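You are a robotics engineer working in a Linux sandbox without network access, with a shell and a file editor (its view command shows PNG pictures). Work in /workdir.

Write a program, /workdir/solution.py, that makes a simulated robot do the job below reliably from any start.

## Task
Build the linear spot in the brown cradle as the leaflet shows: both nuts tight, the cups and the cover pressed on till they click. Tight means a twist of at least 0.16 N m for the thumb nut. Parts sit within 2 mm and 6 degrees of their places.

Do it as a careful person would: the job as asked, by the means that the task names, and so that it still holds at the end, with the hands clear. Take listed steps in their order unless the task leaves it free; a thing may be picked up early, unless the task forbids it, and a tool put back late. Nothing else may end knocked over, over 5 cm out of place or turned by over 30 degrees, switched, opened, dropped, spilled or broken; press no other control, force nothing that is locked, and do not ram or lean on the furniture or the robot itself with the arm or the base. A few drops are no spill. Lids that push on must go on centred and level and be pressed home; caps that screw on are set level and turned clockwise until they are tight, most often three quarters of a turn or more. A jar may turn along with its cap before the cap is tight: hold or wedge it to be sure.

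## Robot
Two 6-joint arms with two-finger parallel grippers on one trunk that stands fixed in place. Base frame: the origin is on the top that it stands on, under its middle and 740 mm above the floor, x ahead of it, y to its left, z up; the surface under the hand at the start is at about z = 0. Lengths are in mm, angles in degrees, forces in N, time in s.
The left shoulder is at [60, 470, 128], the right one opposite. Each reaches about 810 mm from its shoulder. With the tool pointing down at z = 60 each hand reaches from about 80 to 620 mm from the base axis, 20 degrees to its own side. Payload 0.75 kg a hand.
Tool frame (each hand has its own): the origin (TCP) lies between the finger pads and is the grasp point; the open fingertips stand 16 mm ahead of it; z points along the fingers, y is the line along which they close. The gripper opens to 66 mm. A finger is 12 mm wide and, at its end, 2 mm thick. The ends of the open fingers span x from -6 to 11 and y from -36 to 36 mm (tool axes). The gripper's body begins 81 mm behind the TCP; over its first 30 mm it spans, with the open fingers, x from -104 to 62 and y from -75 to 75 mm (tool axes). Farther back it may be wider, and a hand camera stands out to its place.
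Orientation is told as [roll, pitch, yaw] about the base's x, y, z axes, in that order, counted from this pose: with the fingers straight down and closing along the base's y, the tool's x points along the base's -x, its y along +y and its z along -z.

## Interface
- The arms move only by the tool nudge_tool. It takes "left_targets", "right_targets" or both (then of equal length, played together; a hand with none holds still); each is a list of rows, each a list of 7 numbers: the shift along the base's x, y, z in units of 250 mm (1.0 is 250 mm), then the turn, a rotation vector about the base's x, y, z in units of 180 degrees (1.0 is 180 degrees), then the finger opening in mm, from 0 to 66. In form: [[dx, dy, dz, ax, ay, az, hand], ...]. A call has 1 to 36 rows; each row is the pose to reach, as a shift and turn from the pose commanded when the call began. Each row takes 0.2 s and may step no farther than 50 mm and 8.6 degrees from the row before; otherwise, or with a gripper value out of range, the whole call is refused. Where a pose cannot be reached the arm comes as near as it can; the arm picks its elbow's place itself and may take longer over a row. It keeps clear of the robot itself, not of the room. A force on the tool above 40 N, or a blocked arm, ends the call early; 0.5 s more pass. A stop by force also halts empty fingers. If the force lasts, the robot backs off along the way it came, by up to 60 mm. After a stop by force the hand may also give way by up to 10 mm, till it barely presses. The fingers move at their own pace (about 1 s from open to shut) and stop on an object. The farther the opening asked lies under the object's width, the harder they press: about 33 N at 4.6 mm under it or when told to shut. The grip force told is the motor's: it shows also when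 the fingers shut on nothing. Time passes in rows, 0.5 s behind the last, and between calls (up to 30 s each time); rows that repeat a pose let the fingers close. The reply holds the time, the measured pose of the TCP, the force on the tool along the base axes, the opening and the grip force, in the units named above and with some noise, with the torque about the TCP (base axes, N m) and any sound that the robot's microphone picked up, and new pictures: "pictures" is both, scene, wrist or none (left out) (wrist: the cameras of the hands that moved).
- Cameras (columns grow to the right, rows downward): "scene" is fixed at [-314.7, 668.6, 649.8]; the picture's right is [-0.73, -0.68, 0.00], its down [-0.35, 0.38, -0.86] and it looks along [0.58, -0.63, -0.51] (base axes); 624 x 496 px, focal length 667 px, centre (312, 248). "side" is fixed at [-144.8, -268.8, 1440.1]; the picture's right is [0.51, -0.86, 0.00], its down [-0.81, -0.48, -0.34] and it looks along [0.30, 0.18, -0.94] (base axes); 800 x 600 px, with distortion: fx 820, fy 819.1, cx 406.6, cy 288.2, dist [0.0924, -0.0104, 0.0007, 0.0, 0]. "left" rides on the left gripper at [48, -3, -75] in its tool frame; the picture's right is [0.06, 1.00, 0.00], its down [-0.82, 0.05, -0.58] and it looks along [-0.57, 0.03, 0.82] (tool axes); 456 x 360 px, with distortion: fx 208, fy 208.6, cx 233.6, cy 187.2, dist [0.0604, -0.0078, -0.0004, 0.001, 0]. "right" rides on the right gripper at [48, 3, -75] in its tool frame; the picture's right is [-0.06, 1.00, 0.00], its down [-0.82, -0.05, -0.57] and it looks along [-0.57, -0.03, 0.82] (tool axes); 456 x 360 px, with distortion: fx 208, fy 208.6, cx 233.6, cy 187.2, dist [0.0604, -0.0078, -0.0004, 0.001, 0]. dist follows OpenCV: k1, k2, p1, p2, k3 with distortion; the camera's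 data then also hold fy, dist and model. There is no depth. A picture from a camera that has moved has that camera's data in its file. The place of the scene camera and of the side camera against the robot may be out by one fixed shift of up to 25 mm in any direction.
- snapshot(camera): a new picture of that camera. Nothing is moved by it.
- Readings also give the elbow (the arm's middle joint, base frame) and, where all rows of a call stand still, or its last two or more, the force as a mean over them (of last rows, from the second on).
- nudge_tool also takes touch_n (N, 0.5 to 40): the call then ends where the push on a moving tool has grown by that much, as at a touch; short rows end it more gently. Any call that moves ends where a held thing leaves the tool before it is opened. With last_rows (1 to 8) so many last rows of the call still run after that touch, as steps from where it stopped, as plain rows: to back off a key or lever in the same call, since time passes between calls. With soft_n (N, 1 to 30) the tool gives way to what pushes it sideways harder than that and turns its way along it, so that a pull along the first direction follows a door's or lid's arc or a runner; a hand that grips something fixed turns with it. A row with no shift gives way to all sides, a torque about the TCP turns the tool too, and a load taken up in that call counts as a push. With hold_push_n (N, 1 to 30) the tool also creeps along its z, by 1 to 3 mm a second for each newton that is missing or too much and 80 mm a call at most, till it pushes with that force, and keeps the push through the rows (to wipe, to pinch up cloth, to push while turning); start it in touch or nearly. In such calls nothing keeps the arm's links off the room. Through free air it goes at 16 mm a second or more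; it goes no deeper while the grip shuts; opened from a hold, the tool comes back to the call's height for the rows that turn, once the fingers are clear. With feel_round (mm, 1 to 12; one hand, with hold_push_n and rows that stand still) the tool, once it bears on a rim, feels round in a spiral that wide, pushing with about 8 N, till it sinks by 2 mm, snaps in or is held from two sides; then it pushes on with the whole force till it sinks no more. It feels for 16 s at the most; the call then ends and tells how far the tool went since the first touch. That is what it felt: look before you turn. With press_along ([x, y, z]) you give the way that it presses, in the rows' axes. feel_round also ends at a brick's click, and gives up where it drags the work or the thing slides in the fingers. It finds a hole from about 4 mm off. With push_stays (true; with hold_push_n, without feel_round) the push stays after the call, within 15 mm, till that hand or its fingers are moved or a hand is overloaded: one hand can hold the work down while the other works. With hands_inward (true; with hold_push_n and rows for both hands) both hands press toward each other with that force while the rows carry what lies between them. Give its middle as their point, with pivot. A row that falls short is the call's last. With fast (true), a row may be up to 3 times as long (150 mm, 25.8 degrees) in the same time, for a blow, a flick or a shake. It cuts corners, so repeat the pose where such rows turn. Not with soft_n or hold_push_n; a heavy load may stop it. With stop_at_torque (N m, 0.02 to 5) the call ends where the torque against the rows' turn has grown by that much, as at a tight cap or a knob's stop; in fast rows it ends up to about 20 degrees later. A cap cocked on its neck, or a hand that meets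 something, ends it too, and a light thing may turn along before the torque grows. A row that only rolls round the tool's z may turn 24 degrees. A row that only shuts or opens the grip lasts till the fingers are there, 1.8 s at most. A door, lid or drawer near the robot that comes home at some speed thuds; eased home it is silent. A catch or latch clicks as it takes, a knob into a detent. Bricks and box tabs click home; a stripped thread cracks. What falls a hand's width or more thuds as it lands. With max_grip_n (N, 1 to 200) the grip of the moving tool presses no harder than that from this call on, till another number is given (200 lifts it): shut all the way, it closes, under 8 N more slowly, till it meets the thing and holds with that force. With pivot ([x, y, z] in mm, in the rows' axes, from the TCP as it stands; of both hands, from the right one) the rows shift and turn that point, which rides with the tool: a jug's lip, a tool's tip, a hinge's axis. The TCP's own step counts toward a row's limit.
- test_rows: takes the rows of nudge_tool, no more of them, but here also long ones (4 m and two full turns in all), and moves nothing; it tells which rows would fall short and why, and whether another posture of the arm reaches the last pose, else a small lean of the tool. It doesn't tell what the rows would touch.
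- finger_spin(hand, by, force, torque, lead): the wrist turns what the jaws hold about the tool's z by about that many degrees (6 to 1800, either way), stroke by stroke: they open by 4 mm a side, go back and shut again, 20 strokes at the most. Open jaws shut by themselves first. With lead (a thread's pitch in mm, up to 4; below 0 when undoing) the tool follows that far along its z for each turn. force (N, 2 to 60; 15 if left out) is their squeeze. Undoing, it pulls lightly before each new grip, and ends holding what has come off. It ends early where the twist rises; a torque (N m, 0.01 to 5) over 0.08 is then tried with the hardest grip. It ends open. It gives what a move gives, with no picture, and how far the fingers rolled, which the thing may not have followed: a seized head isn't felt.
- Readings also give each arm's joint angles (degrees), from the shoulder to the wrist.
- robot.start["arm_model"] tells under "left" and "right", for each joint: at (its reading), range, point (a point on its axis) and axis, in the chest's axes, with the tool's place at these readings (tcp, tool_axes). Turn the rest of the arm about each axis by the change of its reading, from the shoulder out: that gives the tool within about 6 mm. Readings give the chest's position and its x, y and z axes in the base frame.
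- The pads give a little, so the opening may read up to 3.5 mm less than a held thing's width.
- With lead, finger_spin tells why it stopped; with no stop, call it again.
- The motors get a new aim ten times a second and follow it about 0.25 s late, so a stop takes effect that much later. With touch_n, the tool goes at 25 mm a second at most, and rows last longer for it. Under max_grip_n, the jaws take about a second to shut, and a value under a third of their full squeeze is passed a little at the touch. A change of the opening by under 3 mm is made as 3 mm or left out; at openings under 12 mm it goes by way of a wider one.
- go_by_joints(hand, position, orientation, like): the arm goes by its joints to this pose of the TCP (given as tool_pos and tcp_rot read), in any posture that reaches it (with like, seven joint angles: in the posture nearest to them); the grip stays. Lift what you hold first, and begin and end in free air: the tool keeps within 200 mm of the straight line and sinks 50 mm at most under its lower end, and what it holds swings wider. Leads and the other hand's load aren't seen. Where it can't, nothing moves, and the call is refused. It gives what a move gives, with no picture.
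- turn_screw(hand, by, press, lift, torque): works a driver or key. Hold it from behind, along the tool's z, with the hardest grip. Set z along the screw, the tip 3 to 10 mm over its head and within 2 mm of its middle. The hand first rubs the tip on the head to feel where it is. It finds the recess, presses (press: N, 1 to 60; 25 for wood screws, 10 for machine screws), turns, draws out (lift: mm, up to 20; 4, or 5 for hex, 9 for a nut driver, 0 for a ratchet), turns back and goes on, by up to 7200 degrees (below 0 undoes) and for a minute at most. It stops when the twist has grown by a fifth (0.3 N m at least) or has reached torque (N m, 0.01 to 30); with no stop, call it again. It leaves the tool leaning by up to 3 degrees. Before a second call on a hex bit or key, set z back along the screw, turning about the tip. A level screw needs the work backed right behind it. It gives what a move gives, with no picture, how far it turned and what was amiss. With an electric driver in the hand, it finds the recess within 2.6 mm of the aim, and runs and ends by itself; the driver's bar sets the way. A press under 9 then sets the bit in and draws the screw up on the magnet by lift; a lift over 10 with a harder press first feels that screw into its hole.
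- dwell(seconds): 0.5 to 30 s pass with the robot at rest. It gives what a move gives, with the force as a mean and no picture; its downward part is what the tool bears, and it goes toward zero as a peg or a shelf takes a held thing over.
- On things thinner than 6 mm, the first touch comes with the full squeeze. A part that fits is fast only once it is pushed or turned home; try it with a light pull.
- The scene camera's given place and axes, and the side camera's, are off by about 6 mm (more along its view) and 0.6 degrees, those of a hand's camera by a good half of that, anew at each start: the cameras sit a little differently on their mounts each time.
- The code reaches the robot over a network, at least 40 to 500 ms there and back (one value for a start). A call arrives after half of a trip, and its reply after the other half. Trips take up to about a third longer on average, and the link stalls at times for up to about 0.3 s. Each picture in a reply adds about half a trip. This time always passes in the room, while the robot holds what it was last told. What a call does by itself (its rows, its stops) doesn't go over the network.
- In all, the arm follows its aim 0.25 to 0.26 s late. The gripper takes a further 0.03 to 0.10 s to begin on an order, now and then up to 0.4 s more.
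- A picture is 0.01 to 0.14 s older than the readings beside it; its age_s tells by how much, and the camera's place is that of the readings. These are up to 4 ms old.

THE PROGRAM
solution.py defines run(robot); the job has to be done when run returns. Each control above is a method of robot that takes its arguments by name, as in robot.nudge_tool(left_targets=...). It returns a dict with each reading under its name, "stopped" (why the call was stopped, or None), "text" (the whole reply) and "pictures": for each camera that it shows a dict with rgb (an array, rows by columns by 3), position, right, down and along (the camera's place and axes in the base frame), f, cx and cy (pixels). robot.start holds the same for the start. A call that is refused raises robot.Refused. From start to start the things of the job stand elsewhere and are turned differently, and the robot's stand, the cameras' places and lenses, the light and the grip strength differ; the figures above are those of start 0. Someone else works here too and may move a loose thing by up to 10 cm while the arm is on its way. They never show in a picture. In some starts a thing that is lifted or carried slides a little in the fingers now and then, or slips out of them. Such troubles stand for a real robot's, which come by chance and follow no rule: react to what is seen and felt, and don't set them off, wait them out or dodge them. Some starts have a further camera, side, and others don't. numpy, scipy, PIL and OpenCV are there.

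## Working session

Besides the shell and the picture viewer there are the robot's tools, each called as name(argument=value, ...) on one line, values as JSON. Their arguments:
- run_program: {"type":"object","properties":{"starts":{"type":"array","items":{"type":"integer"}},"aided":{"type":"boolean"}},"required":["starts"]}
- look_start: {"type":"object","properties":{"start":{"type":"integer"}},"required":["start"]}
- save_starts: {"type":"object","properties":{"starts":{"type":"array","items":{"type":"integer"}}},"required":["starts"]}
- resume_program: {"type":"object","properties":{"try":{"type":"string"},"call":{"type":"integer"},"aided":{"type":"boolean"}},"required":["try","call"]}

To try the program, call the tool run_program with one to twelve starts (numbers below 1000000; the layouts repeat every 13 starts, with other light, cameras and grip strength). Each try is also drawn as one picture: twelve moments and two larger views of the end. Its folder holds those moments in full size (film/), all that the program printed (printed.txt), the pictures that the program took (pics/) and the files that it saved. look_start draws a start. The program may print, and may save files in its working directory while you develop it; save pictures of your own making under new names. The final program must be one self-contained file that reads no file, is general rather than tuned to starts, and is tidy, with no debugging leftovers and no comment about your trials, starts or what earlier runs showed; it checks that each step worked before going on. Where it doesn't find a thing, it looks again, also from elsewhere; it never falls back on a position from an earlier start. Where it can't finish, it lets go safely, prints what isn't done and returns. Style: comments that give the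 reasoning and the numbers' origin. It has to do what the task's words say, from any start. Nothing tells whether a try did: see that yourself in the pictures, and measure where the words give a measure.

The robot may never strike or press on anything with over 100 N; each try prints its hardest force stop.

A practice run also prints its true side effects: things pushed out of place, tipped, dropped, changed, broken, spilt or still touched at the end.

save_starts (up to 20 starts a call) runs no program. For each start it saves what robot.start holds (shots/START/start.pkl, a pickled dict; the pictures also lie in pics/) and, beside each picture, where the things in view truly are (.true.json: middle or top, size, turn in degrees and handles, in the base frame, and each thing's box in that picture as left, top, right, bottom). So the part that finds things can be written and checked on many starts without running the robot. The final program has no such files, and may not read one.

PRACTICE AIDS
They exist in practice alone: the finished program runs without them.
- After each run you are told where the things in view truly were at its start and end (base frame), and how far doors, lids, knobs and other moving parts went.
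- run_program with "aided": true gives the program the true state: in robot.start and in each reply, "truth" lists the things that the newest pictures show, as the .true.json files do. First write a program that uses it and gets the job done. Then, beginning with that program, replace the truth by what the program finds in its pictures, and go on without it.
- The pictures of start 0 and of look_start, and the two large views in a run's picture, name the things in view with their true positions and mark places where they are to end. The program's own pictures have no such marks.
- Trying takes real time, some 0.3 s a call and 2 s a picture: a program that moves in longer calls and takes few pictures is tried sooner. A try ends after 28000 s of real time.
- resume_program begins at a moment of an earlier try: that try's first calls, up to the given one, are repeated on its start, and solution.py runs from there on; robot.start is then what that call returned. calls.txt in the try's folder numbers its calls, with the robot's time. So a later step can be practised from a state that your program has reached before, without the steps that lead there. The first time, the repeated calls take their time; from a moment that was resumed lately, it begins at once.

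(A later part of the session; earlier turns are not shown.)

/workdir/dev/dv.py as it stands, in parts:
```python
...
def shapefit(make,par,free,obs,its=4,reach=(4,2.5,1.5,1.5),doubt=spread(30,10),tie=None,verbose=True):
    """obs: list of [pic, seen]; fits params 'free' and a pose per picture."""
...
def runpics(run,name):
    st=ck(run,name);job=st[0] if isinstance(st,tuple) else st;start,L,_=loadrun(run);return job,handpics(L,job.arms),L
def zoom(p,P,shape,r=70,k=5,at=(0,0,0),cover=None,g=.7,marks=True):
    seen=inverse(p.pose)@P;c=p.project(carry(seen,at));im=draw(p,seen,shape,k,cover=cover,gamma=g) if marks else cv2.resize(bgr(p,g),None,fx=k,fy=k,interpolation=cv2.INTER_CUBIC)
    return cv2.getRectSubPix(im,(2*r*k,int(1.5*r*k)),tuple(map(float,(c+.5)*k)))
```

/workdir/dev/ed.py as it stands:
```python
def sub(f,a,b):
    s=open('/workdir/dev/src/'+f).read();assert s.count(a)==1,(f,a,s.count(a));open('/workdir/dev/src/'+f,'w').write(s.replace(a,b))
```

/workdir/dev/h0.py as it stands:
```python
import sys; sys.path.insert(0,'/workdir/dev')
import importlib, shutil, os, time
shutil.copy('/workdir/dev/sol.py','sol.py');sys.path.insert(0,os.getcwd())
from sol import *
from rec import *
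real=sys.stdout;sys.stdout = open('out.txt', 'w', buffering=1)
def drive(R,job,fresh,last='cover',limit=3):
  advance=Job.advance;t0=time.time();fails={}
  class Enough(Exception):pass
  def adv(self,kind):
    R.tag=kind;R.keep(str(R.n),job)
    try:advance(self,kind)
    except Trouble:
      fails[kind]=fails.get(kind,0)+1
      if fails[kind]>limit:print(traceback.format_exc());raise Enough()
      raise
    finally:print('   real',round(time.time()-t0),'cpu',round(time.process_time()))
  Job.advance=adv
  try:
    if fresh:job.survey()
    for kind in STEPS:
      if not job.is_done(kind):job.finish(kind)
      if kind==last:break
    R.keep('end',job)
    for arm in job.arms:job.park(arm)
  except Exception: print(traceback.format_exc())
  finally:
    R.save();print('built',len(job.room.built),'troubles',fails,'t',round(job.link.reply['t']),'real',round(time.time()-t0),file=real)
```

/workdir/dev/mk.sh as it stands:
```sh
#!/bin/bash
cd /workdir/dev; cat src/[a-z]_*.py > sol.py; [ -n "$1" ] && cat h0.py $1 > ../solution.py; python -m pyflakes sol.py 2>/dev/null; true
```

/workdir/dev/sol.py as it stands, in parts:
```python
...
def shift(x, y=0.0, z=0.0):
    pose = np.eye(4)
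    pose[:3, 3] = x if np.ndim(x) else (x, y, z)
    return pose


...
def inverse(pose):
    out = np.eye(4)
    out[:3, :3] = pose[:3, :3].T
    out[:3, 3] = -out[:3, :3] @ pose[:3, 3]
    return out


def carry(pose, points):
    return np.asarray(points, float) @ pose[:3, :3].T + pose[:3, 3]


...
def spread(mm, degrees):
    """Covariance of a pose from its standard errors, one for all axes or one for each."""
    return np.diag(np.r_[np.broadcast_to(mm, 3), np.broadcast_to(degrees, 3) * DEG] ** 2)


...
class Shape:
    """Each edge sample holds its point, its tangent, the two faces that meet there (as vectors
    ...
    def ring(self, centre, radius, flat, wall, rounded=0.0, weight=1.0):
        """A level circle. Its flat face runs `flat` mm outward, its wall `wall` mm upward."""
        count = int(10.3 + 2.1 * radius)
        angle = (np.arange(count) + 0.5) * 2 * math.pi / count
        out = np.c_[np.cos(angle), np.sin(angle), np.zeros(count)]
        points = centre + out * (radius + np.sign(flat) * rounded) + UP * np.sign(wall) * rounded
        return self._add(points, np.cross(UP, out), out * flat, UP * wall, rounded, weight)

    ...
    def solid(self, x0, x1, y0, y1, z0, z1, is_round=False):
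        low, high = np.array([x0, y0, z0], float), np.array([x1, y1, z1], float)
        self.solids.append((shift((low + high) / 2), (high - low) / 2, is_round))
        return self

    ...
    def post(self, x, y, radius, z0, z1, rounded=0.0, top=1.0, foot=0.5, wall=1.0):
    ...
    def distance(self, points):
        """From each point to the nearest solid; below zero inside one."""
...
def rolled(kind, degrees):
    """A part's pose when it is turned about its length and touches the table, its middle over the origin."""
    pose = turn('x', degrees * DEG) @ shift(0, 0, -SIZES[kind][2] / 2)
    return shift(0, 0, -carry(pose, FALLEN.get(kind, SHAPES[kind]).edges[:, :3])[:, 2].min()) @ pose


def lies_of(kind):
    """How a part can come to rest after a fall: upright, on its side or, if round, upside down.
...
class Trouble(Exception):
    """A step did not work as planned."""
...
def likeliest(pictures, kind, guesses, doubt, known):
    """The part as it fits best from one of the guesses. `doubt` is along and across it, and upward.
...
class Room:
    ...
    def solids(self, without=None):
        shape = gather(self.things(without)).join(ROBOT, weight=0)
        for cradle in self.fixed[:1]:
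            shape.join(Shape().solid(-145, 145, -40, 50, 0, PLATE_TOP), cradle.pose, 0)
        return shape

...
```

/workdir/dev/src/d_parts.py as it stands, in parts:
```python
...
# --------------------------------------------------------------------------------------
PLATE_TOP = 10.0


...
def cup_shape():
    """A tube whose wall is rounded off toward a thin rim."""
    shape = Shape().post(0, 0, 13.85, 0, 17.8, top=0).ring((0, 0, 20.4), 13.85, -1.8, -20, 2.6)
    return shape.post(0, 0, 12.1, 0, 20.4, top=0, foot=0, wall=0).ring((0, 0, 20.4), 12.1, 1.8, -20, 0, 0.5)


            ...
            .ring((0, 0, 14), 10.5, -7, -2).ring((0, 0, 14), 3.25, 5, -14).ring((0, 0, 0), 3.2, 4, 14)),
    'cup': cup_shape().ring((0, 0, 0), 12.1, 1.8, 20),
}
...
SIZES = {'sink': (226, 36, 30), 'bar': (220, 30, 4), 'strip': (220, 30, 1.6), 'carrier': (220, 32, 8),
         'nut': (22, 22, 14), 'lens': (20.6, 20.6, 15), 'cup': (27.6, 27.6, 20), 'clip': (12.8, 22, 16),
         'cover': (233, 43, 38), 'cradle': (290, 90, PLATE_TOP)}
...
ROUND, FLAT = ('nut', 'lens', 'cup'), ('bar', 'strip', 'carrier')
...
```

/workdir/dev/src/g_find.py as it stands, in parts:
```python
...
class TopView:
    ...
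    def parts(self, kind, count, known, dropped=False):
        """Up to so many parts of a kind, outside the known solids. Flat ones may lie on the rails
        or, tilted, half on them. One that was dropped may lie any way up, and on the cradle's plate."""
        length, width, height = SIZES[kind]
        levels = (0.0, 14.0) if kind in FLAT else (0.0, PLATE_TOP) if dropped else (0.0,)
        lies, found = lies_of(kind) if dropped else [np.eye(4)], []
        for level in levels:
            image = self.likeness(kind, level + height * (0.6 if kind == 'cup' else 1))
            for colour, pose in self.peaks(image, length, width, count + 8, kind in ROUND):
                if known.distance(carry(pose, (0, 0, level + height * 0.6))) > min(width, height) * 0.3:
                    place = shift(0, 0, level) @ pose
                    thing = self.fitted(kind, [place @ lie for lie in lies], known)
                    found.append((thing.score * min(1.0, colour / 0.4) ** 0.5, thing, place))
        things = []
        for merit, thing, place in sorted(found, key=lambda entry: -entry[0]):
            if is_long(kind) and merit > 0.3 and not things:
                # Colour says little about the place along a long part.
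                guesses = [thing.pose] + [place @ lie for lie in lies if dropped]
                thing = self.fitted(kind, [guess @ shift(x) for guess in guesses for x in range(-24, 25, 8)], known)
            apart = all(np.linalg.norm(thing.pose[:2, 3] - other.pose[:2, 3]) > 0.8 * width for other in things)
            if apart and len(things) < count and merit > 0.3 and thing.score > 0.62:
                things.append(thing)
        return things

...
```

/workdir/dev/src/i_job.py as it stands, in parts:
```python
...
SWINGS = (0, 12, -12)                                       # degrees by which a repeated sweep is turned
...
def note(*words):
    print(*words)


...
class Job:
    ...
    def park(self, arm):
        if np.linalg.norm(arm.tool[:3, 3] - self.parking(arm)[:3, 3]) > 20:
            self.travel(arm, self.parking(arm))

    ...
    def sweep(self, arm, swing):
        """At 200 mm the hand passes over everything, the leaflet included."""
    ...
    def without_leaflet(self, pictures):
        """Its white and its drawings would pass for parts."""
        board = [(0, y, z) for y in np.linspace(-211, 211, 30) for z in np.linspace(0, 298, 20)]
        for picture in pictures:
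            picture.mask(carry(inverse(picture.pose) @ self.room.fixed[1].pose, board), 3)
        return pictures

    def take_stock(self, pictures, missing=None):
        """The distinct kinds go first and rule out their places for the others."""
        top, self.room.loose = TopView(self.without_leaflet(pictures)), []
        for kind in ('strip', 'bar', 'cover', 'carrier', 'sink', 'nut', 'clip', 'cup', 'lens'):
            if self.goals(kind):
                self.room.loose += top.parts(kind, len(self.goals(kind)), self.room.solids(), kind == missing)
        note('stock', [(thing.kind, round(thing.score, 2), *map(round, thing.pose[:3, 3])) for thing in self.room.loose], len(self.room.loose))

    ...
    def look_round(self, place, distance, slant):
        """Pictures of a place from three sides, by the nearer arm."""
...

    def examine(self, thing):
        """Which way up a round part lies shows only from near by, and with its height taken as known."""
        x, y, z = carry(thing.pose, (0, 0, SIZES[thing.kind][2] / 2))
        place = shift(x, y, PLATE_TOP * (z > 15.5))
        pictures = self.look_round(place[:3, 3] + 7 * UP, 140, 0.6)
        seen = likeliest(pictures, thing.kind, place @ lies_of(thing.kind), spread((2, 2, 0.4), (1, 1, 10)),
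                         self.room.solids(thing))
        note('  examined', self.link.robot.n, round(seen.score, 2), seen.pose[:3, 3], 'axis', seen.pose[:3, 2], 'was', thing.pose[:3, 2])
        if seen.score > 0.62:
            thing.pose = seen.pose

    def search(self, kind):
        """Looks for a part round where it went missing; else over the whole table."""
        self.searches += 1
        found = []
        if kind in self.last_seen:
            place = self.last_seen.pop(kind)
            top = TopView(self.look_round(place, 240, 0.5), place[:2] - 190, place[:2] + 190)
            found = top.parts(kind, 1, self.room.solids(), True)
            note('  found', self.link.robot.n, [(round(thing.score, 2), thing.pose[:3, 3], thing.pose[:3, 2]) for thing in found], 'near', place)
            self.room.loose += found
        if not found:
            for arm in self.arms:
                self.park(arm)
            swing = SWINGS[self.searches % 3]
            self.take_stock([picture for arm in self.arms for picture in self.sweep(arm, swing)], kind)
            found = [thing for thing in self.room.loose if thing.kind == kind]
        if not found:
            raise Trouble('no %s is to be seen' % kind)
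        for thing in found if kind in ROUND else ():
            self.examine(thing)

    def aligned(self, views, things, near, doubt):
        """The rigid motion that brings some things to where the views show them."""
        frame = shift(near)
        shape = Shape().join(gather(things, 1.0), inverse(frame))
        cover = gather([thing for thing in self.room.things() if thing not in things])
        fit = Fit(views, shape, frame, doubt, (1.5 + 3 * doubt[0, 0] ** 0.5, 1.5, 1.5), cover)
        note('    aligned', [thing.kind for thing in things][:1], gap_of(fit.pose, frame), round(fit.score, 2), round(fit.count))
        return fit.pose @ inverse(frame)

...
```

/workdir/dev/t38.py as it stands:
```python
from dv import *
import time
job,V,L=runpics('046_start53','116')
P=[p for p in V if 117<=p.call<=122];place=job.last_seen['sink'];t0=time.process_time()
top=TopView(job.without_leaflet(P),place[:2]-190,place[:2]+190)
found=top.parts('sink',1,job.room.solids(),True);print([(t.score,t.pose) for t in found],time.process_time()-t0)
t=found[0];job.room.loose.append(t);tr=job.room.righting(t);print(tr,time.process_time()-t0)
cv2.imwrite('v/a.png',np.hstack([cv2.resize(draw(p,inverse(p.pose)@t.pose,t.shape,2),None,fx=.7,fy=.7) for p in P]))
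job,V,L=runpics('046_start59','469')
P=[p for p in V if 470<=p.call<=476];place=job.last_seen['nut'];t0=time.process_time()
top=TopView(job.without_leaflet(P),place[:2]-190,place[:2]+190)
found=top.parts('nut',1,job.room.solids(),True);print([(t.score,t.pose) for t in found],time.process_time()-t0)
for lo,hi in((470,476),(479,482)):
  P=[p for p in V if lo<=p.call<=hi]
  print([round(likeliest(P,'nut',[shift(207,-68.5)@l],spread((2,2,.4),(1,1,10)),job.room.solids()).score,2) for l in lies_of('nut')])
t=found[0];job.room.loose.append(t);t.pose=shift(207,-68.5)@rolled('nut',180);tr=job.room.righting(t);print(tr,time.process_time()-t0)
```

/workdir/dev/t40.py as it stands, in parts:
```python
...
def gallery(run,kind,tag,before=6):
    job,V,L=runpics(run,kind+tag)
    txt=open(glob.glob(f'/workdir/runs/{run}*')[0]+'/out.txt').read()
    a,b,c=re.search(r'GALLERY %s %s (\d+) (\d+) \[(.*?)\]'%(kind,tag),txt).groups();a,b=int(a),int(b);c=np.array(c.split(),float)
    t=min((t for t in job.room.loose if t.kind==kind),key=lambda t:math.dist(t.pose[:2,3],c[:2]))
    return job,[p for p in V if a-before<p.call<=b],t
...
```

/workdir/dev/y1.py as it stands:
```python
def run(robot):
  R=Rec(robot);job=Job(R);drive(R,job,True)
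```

View /workdir/dev/v/a.png

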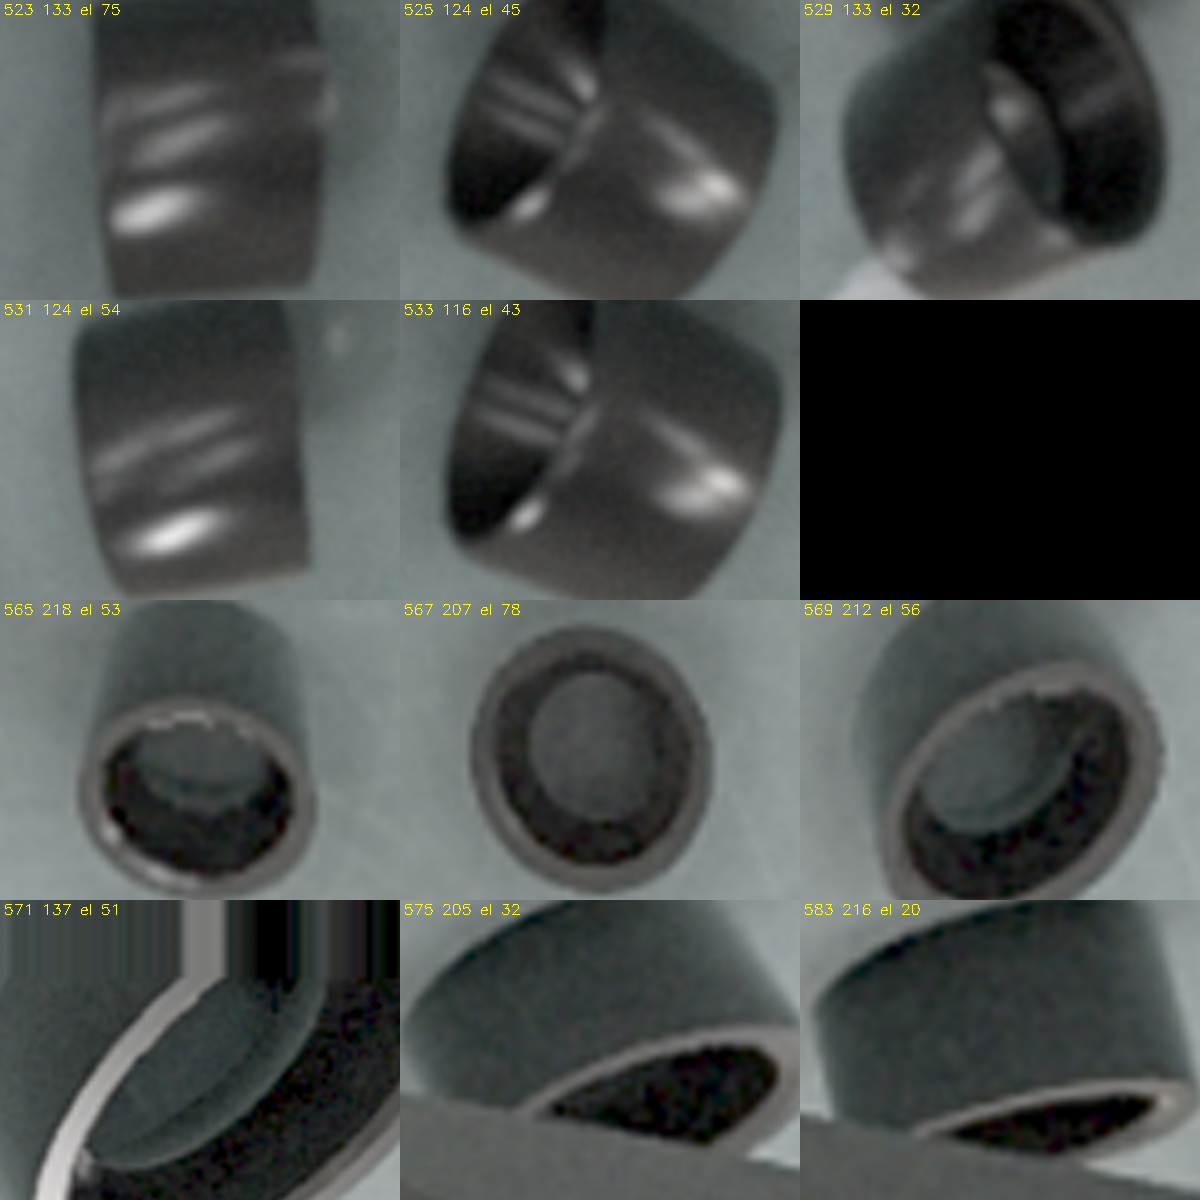

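```bash
cd /workdir/dev; cat > t44.py <<'E'
from t40 import *
def make(R,ri,Rt,h,rd,rti):
    shape = Shape().post(0, 0, R, 0, 17.8, top=0,foot=1).ring((0, 0, h), Rt, -1.8, -20, rd)
    return shape.post(0, 0, 12.1, 0, 20.4, top=0, foot=0, wall=0).ring((0, 0, h), rti, 1.8, -20, 0, 0.5).ring((0,0,0),ri,2.8,20)
par=dict(R=13.85,ri=11,Rt=13.85,h=20.4,rd=2.6,rti=12.1);obs=[]
job,P,t=gallery('054','cup','side');sets=[(P,t.pose)]
job,P,t=gallery('054','cup','up');sets+=[(P[::2],t.pose)]
job,V,L=runpics('054','cupdown');D=[p for p in V if p.call in(565,567,569)];sets.append((D,shift(175,-74)@rolled('cup',180)))
for P,pose in sets:
    f=Fit([(p,p.pose) for p in P],make(**par),pose,spread(2,2),(6,4,2.5,1.5));print(f.pose[:3,3],f.pose[:3,2],f.score)
    obs+=[[p,inverse(p.pose)@f.pose,spread(.3,.3)] for p in P]
par=shapefit(make,par,['R','ri','Rt','h','rti'],obs)
ims=[cv2.resize(zoom(o[0],o[0].pose@o[1],make(**par),int(5600/np.linalg.norm(o[1][:3,3])),6,(0,0,10),g=.5),(320,240)) for o in obs];ims+=[ims[0]*0]*(20-len(ims))
cv2.imwrite('v/a.png',np.vstack([np.hstack(ims[k:k+4]) for k in(0,4,8)]))
FALLEN['cup']=make(**par)
print([round(likeliest(D,'cup',[shift(175,-74)@l],spread((2,2,.4),(1,1,10)),job.room.solids()).score,2) for l in lies_of('cup')])
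E
python t44.py
```

```text
[249.46  31.51  13.77] [-0.86 -0.51  0.01] 0.8275979557069848
[ 366.18 -449.21    0.04] [-0.    0.01  1.  ] 0.9523128278493085
[175.1  -74.01  19.78] [-0.01  0.04 -1.  ] 0.8356918238993709
rms 0.320 R=13.75(0.03) ri=10.93(0.06) Rt=13.87(0.05) h=20.42(0.07) rti=12.17(0.05)
[0.71, 0.82, 0.61, 0.61, 0.46, 0.46, 0.47, 0.46, 0.44, 0.47, 0.38, 0.43, 0.55, 0.64]
```

View /workdir/dev/v/a.png

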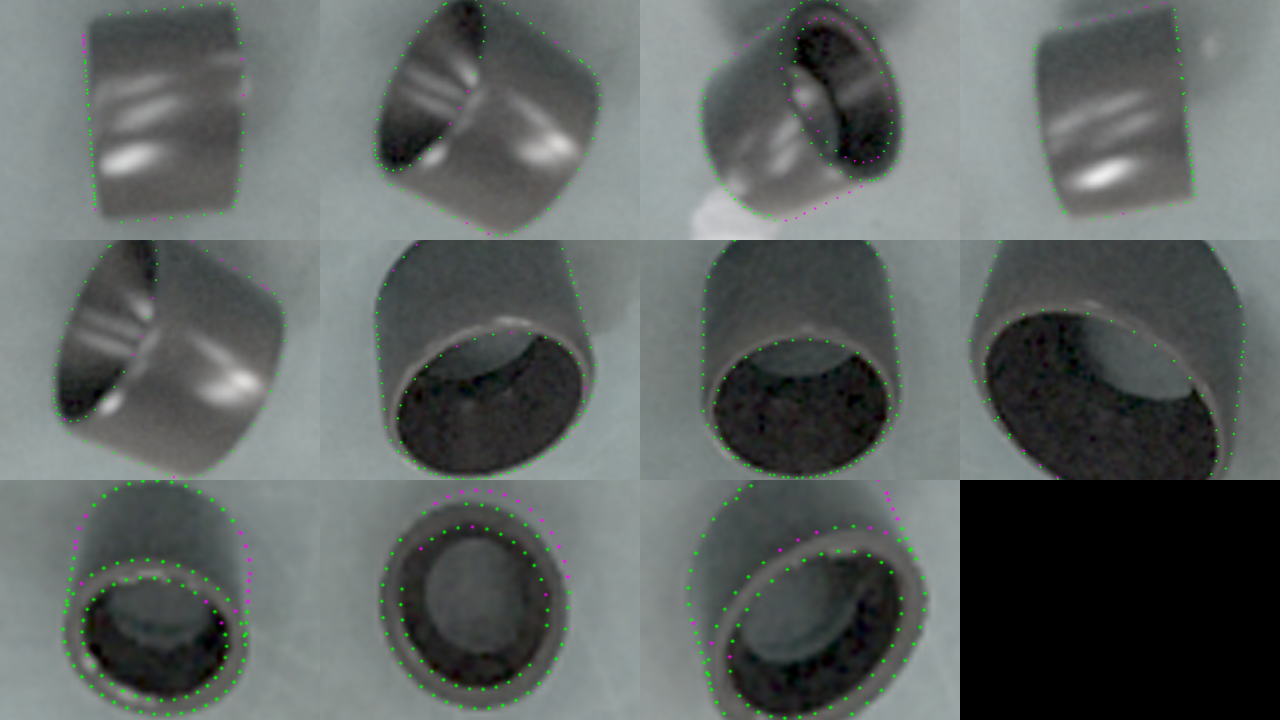

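```bash
cd /workdir/dev; cat > /tmp/e.py <<'E'
from ed import sub
sub('d_parts.py',"cup_shape().ring((0, 0, 0), 12.1, 1.8, 20),","cup_shape().ring((0, 0, 0), 10.9, 2.9, 20),")
sub('d_parts.py',"PLATE_TOP = 10.0\n","PLATE_TOP, CARRIER_TOP = 10.0, 53.6\nLANDINGS = (0.0, PLATE_TOP, CARRIER_TOP)        # the heights at which a dropped part can come to rest\n")
sub('g_find.py','''One that was dropped may lie any way up, and on the cradle's plate."""''','''One that was dropped may lie any way up, and on a known solid."""''')
sub('g_find.py',"else (0.0, PLATE_TOP) if dropped else (0.0,)","else LANDINGS if dropped else (0.0,)")
sub('g_find.py','''                if known.distance(carry(pose, (0, 0, level + height * 0.6))) > min(width, height) * 0.3:
''','''                under, around = known.distance(carry(pose, [(0, 0, level), (0, 0, level + height * 0.6)]))
                if around > min(width, height) * 0.3 and (under < 1 or level == 0 or kind in FLAT):
''')
s=open('src/i_job.py').read()
a=s.index('    def examine(');b=s.index('    def aligned(')
new='''    def examine(self, thing):
        """Which way up a round part lies shows only from near by, and with its height taken as known.
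        Tells whether the part is there."""
        if thing.kind not in ROUND:
            return True
        x, y, z = carry(thing.pose, (0, 0, SIZES[thing.kind][2] / 2))
        place = shift(x, y, min(LANDINGS, key=lambda level: abs(z - 10.5 - level)))
        pictures = self.look_round(place[:3, 3] + 7 * UP, 140, 0.8)
        seen = likeliest(pictures, thing.kind, place @ lies_of(thing.kind), spread((2, 2, 0.4), (1, 1, 10)),
                         self.room.solids(thing))
        note('  examined', self.link.robot.n, round(seen.score, 2), seen.pose[:3, 3], 'axis', seen.pose[:3, 2], 'was', thing.pose[:3, 2])
        if seen.score > 0.62:
            thing.pose = seen.pose
        return seen.score > 0.62

    def search(self, kind):
        """Looks for a part round where it went missing; else over the whole table."""
        self.searches += 1
        if kind in self.last_seen:
            place = self.last_seen.pop(kind)
            top = TopView(self.look_round(place, 240, 0.5), place[:2] - 190, place[:2] + 190)
            for thing in top.parts(kind, 1, self.room.solids(), True):
                note('  found', self.link.robot.n, round(thing.score, 2), thing.pose[:3, 3], thing.pose[:3, 2], 'near', place)
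                self.room.loose.append(thing)
                if self.examine(thing):
                    return
        for arm in self.arms:
            self.park(arm)
        swing = SWINGS[self.searches % 3]
        self.take_stock([picture for arm in self.arms for picture in self.sweep(arm, swing)], kind)
        found = [thing for thing in self.room.loose if thing.kind == kind]
        if not found:
            raise Trouble('no %s is to be seen' % kind)
        for thing in found:
            self.examine(thing)

'''
open('src/i_job.py','w').write(s[:a]+new+s[b:])
E
PYTHONPATH=.:$PYTHONPATH python /tmp/e.py; cat > t45.py <<'E'
from t40 import *
import time
for name,kind,lo,hi,place,drop in(('cupdown','cup',564,569,(175.6,-73.6,0),(269,-132)),('lensup','nut',253,258,(107,-30,0),(279,-76))):
    job,V,L=runpics('054',name);place=np.array(place);P=[p for p in V if lo<=p.call<=hi]
    job.room.loose=[t for t in job.room.loose if not(t.kind==kind and t.pose[2,3]>8)]
    t0=time.process_time();top=TopView(job.without_leaflet(P),place[:2]-190,place[:2]+190)
    print([(t.score,t.pose[:3,3],t.pose[:3,2]) for t in top.parts(kind,2,job.room.solids(),True)],time.process_time()-t0)
E
python t45.py; python t38.py | cut -c1-200 | grep -v "^ *\["; cat t10.py
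```

```text
[(0.8427964423904916, array([175.09, -73.92,  19.65]), array([-0.  ,  0.01, -1.  ]))] 2.0806437100000004
[(0.8602201665242488, array([108.88, -30.4 ,  11.2 ]), array([-1.  , -0.  ,  0.01])), (0.789066052818891, array([282.15, -75.87,  15.16]), array([ 0., -0., -1.]))] 1.2647491860000004
# offline: plan all layouts from the truth
from dv import *
import time
cals=pickle.load(open('cal12.pkl','rb'))
for s in range(13):
    job=ck('039_start20','82');t0=time.process_time()
    for a in job.arms:a.errors[:]=0
    C=cals[s if s<12 else 9][1];C=getattr(C,'pose',C)
    job.room.fixed[0].pose=job.room.fixed[2].pose=C
    job.room.fixed[1].pose=shift(200)@job.room.fixed[1].pose
    job.room.loose=[Thing(*topose(t)) for t in truth(s) if t['name'] in NAMES or 'cover' in t['name']]
    out=[]
    for kind in STEPS:
        while job.goals(kind) and any(t.kind==kind for t in job.room.loose):
            try:thing,tr,direct=job.choose(kind)
            except Trouble as e:out.append(str(e));break
            out.append('%s%s%s%.0f'%(kind,'' if direct else '~',tr.arm.side[0].upper(),tr.cost))
            thing.pose=tr.goal
            if direct:job.room.loose.remove(thing);job.room.built.append(thing)
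    print(s,len(job.room.built),round(time.process_time()-t0),' '.join(out))Traceback (most recent call last):
  File "/workdir/dev/t38.py", line 7, in <module>
    t=found[0];job.room.loose.append(t);tr=job.room.righting(t);print(tr,time.process_time()-t0)
                                           ~~~~~~~~~~~~~~~~~^^^
TypeError: Room.righting() missing 1 required positional argument: 'swing'
```

```bash
cd /workdir/dev
cp -r src old/src_ctx11a; python t10.py; ./mk.sh y1.py
```

```text
0 16 10 sinkL1 barL7 stripL5 carrierL2 nutL3 nut~L3 nutR3 lensL4 lensR4 lensR4 lensL7 cupR0 cupR0 cupR0 cupR1 clipR0 clip~R0 clipL0
1 16 9 sinkL0 barL6 stripL4 carrierL2 nutL3 nut~L3 nutR3 lensL4 lensR5 lensR8 cupL0 cupR1 cupR2 cupR2 cupR3 clipR1 clip~R0 clipL0
2 16 8 sinkL4 barL9 stripL5 carrierR1 nutR3 nutL5 lensR4 lensR4 lensR4 lensR6 cupR0 cupR0 cupR0 cupR1 clipR3 clip~R0 clipL0
3 16 4 sinkL1 barL6 stripL4 carrierL1 nutL3 nutR4 lensL4 lensR6 lensR7 lensR7 cupR1 cupR1 cupR2 cupR4 clipR3 clipL4
4 16 8 sinkL3 barL8 stripL7 carrierL4 nutR4 nutL5 lensR4 lensR4 cupR0 cupR0 cupR0 cupR1 cupL1 clipR6 clip~R0 clipL0 coverR0
5 16 8 sinkL3 barL9 stripL7 carrierL4 nutR3 nut~R5 nutL5 lensR4 lensR4 lensR4 lensL6 lensR7 cupR0 cupR1 cupR1 clipR0 clip~R0 clipL0
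6 16 4 sinkL3 barL9 stripL7 carrierL3 nutR3 nutL5 lensR4 lensR4 lensR4 cupR0 cupR0 cupR0 cupR1 cupR1 clipR2 clipL10
7 16 8 sinkL0 barL6 stripL2 carrierL1 nutR4 nutL5 lensL4 lensL4 lensL5 lensR5 lensR6 cupL0 cupR1 cupL2 clipR0 clip~R0 clipL0
8 16 11 sinkL0 barL6 stripL4 carrierL1 nutL3 nutR4 lensL4 lensL5 lensR6 lensR12 cupL0 cupR1 cupR2 cupR2 clipR0 clip~R0 clipL0
9 16 8 sinkL5 barL6 stripL5 carrierL1 nutL3 nutR4 lensR6 lensR7 lensR7 lensL9 cupL0 cupR1 cupR1 cupR2 clipR0 clip~L7 clipL0
10 16 4 sinkL0 barL6 stripL2 carrierL2 nutL3 nutR4 lensR5 lensL6 lensR7 lensR9 cupL0 cupR1 cupR1 cupL2 clipL0 clipR2
11 16 9 sinkL2 barL7 stripL5 carrierL2 nutL3 nut~L4 nutR3 lensR4 lensR4 lensR6 cupL0 cupR0 cupR0 cupR0 cupR1 clipR3 clip~R6 clipL0
12 16 12 sinkL10 barL6 stripL4 carrierL1 nutL3 nutR4 lensL4 lensL4 lensL5 cupR1 cupL1 cupR1 cupR2 cupL3 clipR0 clip~R0 clipL0
```

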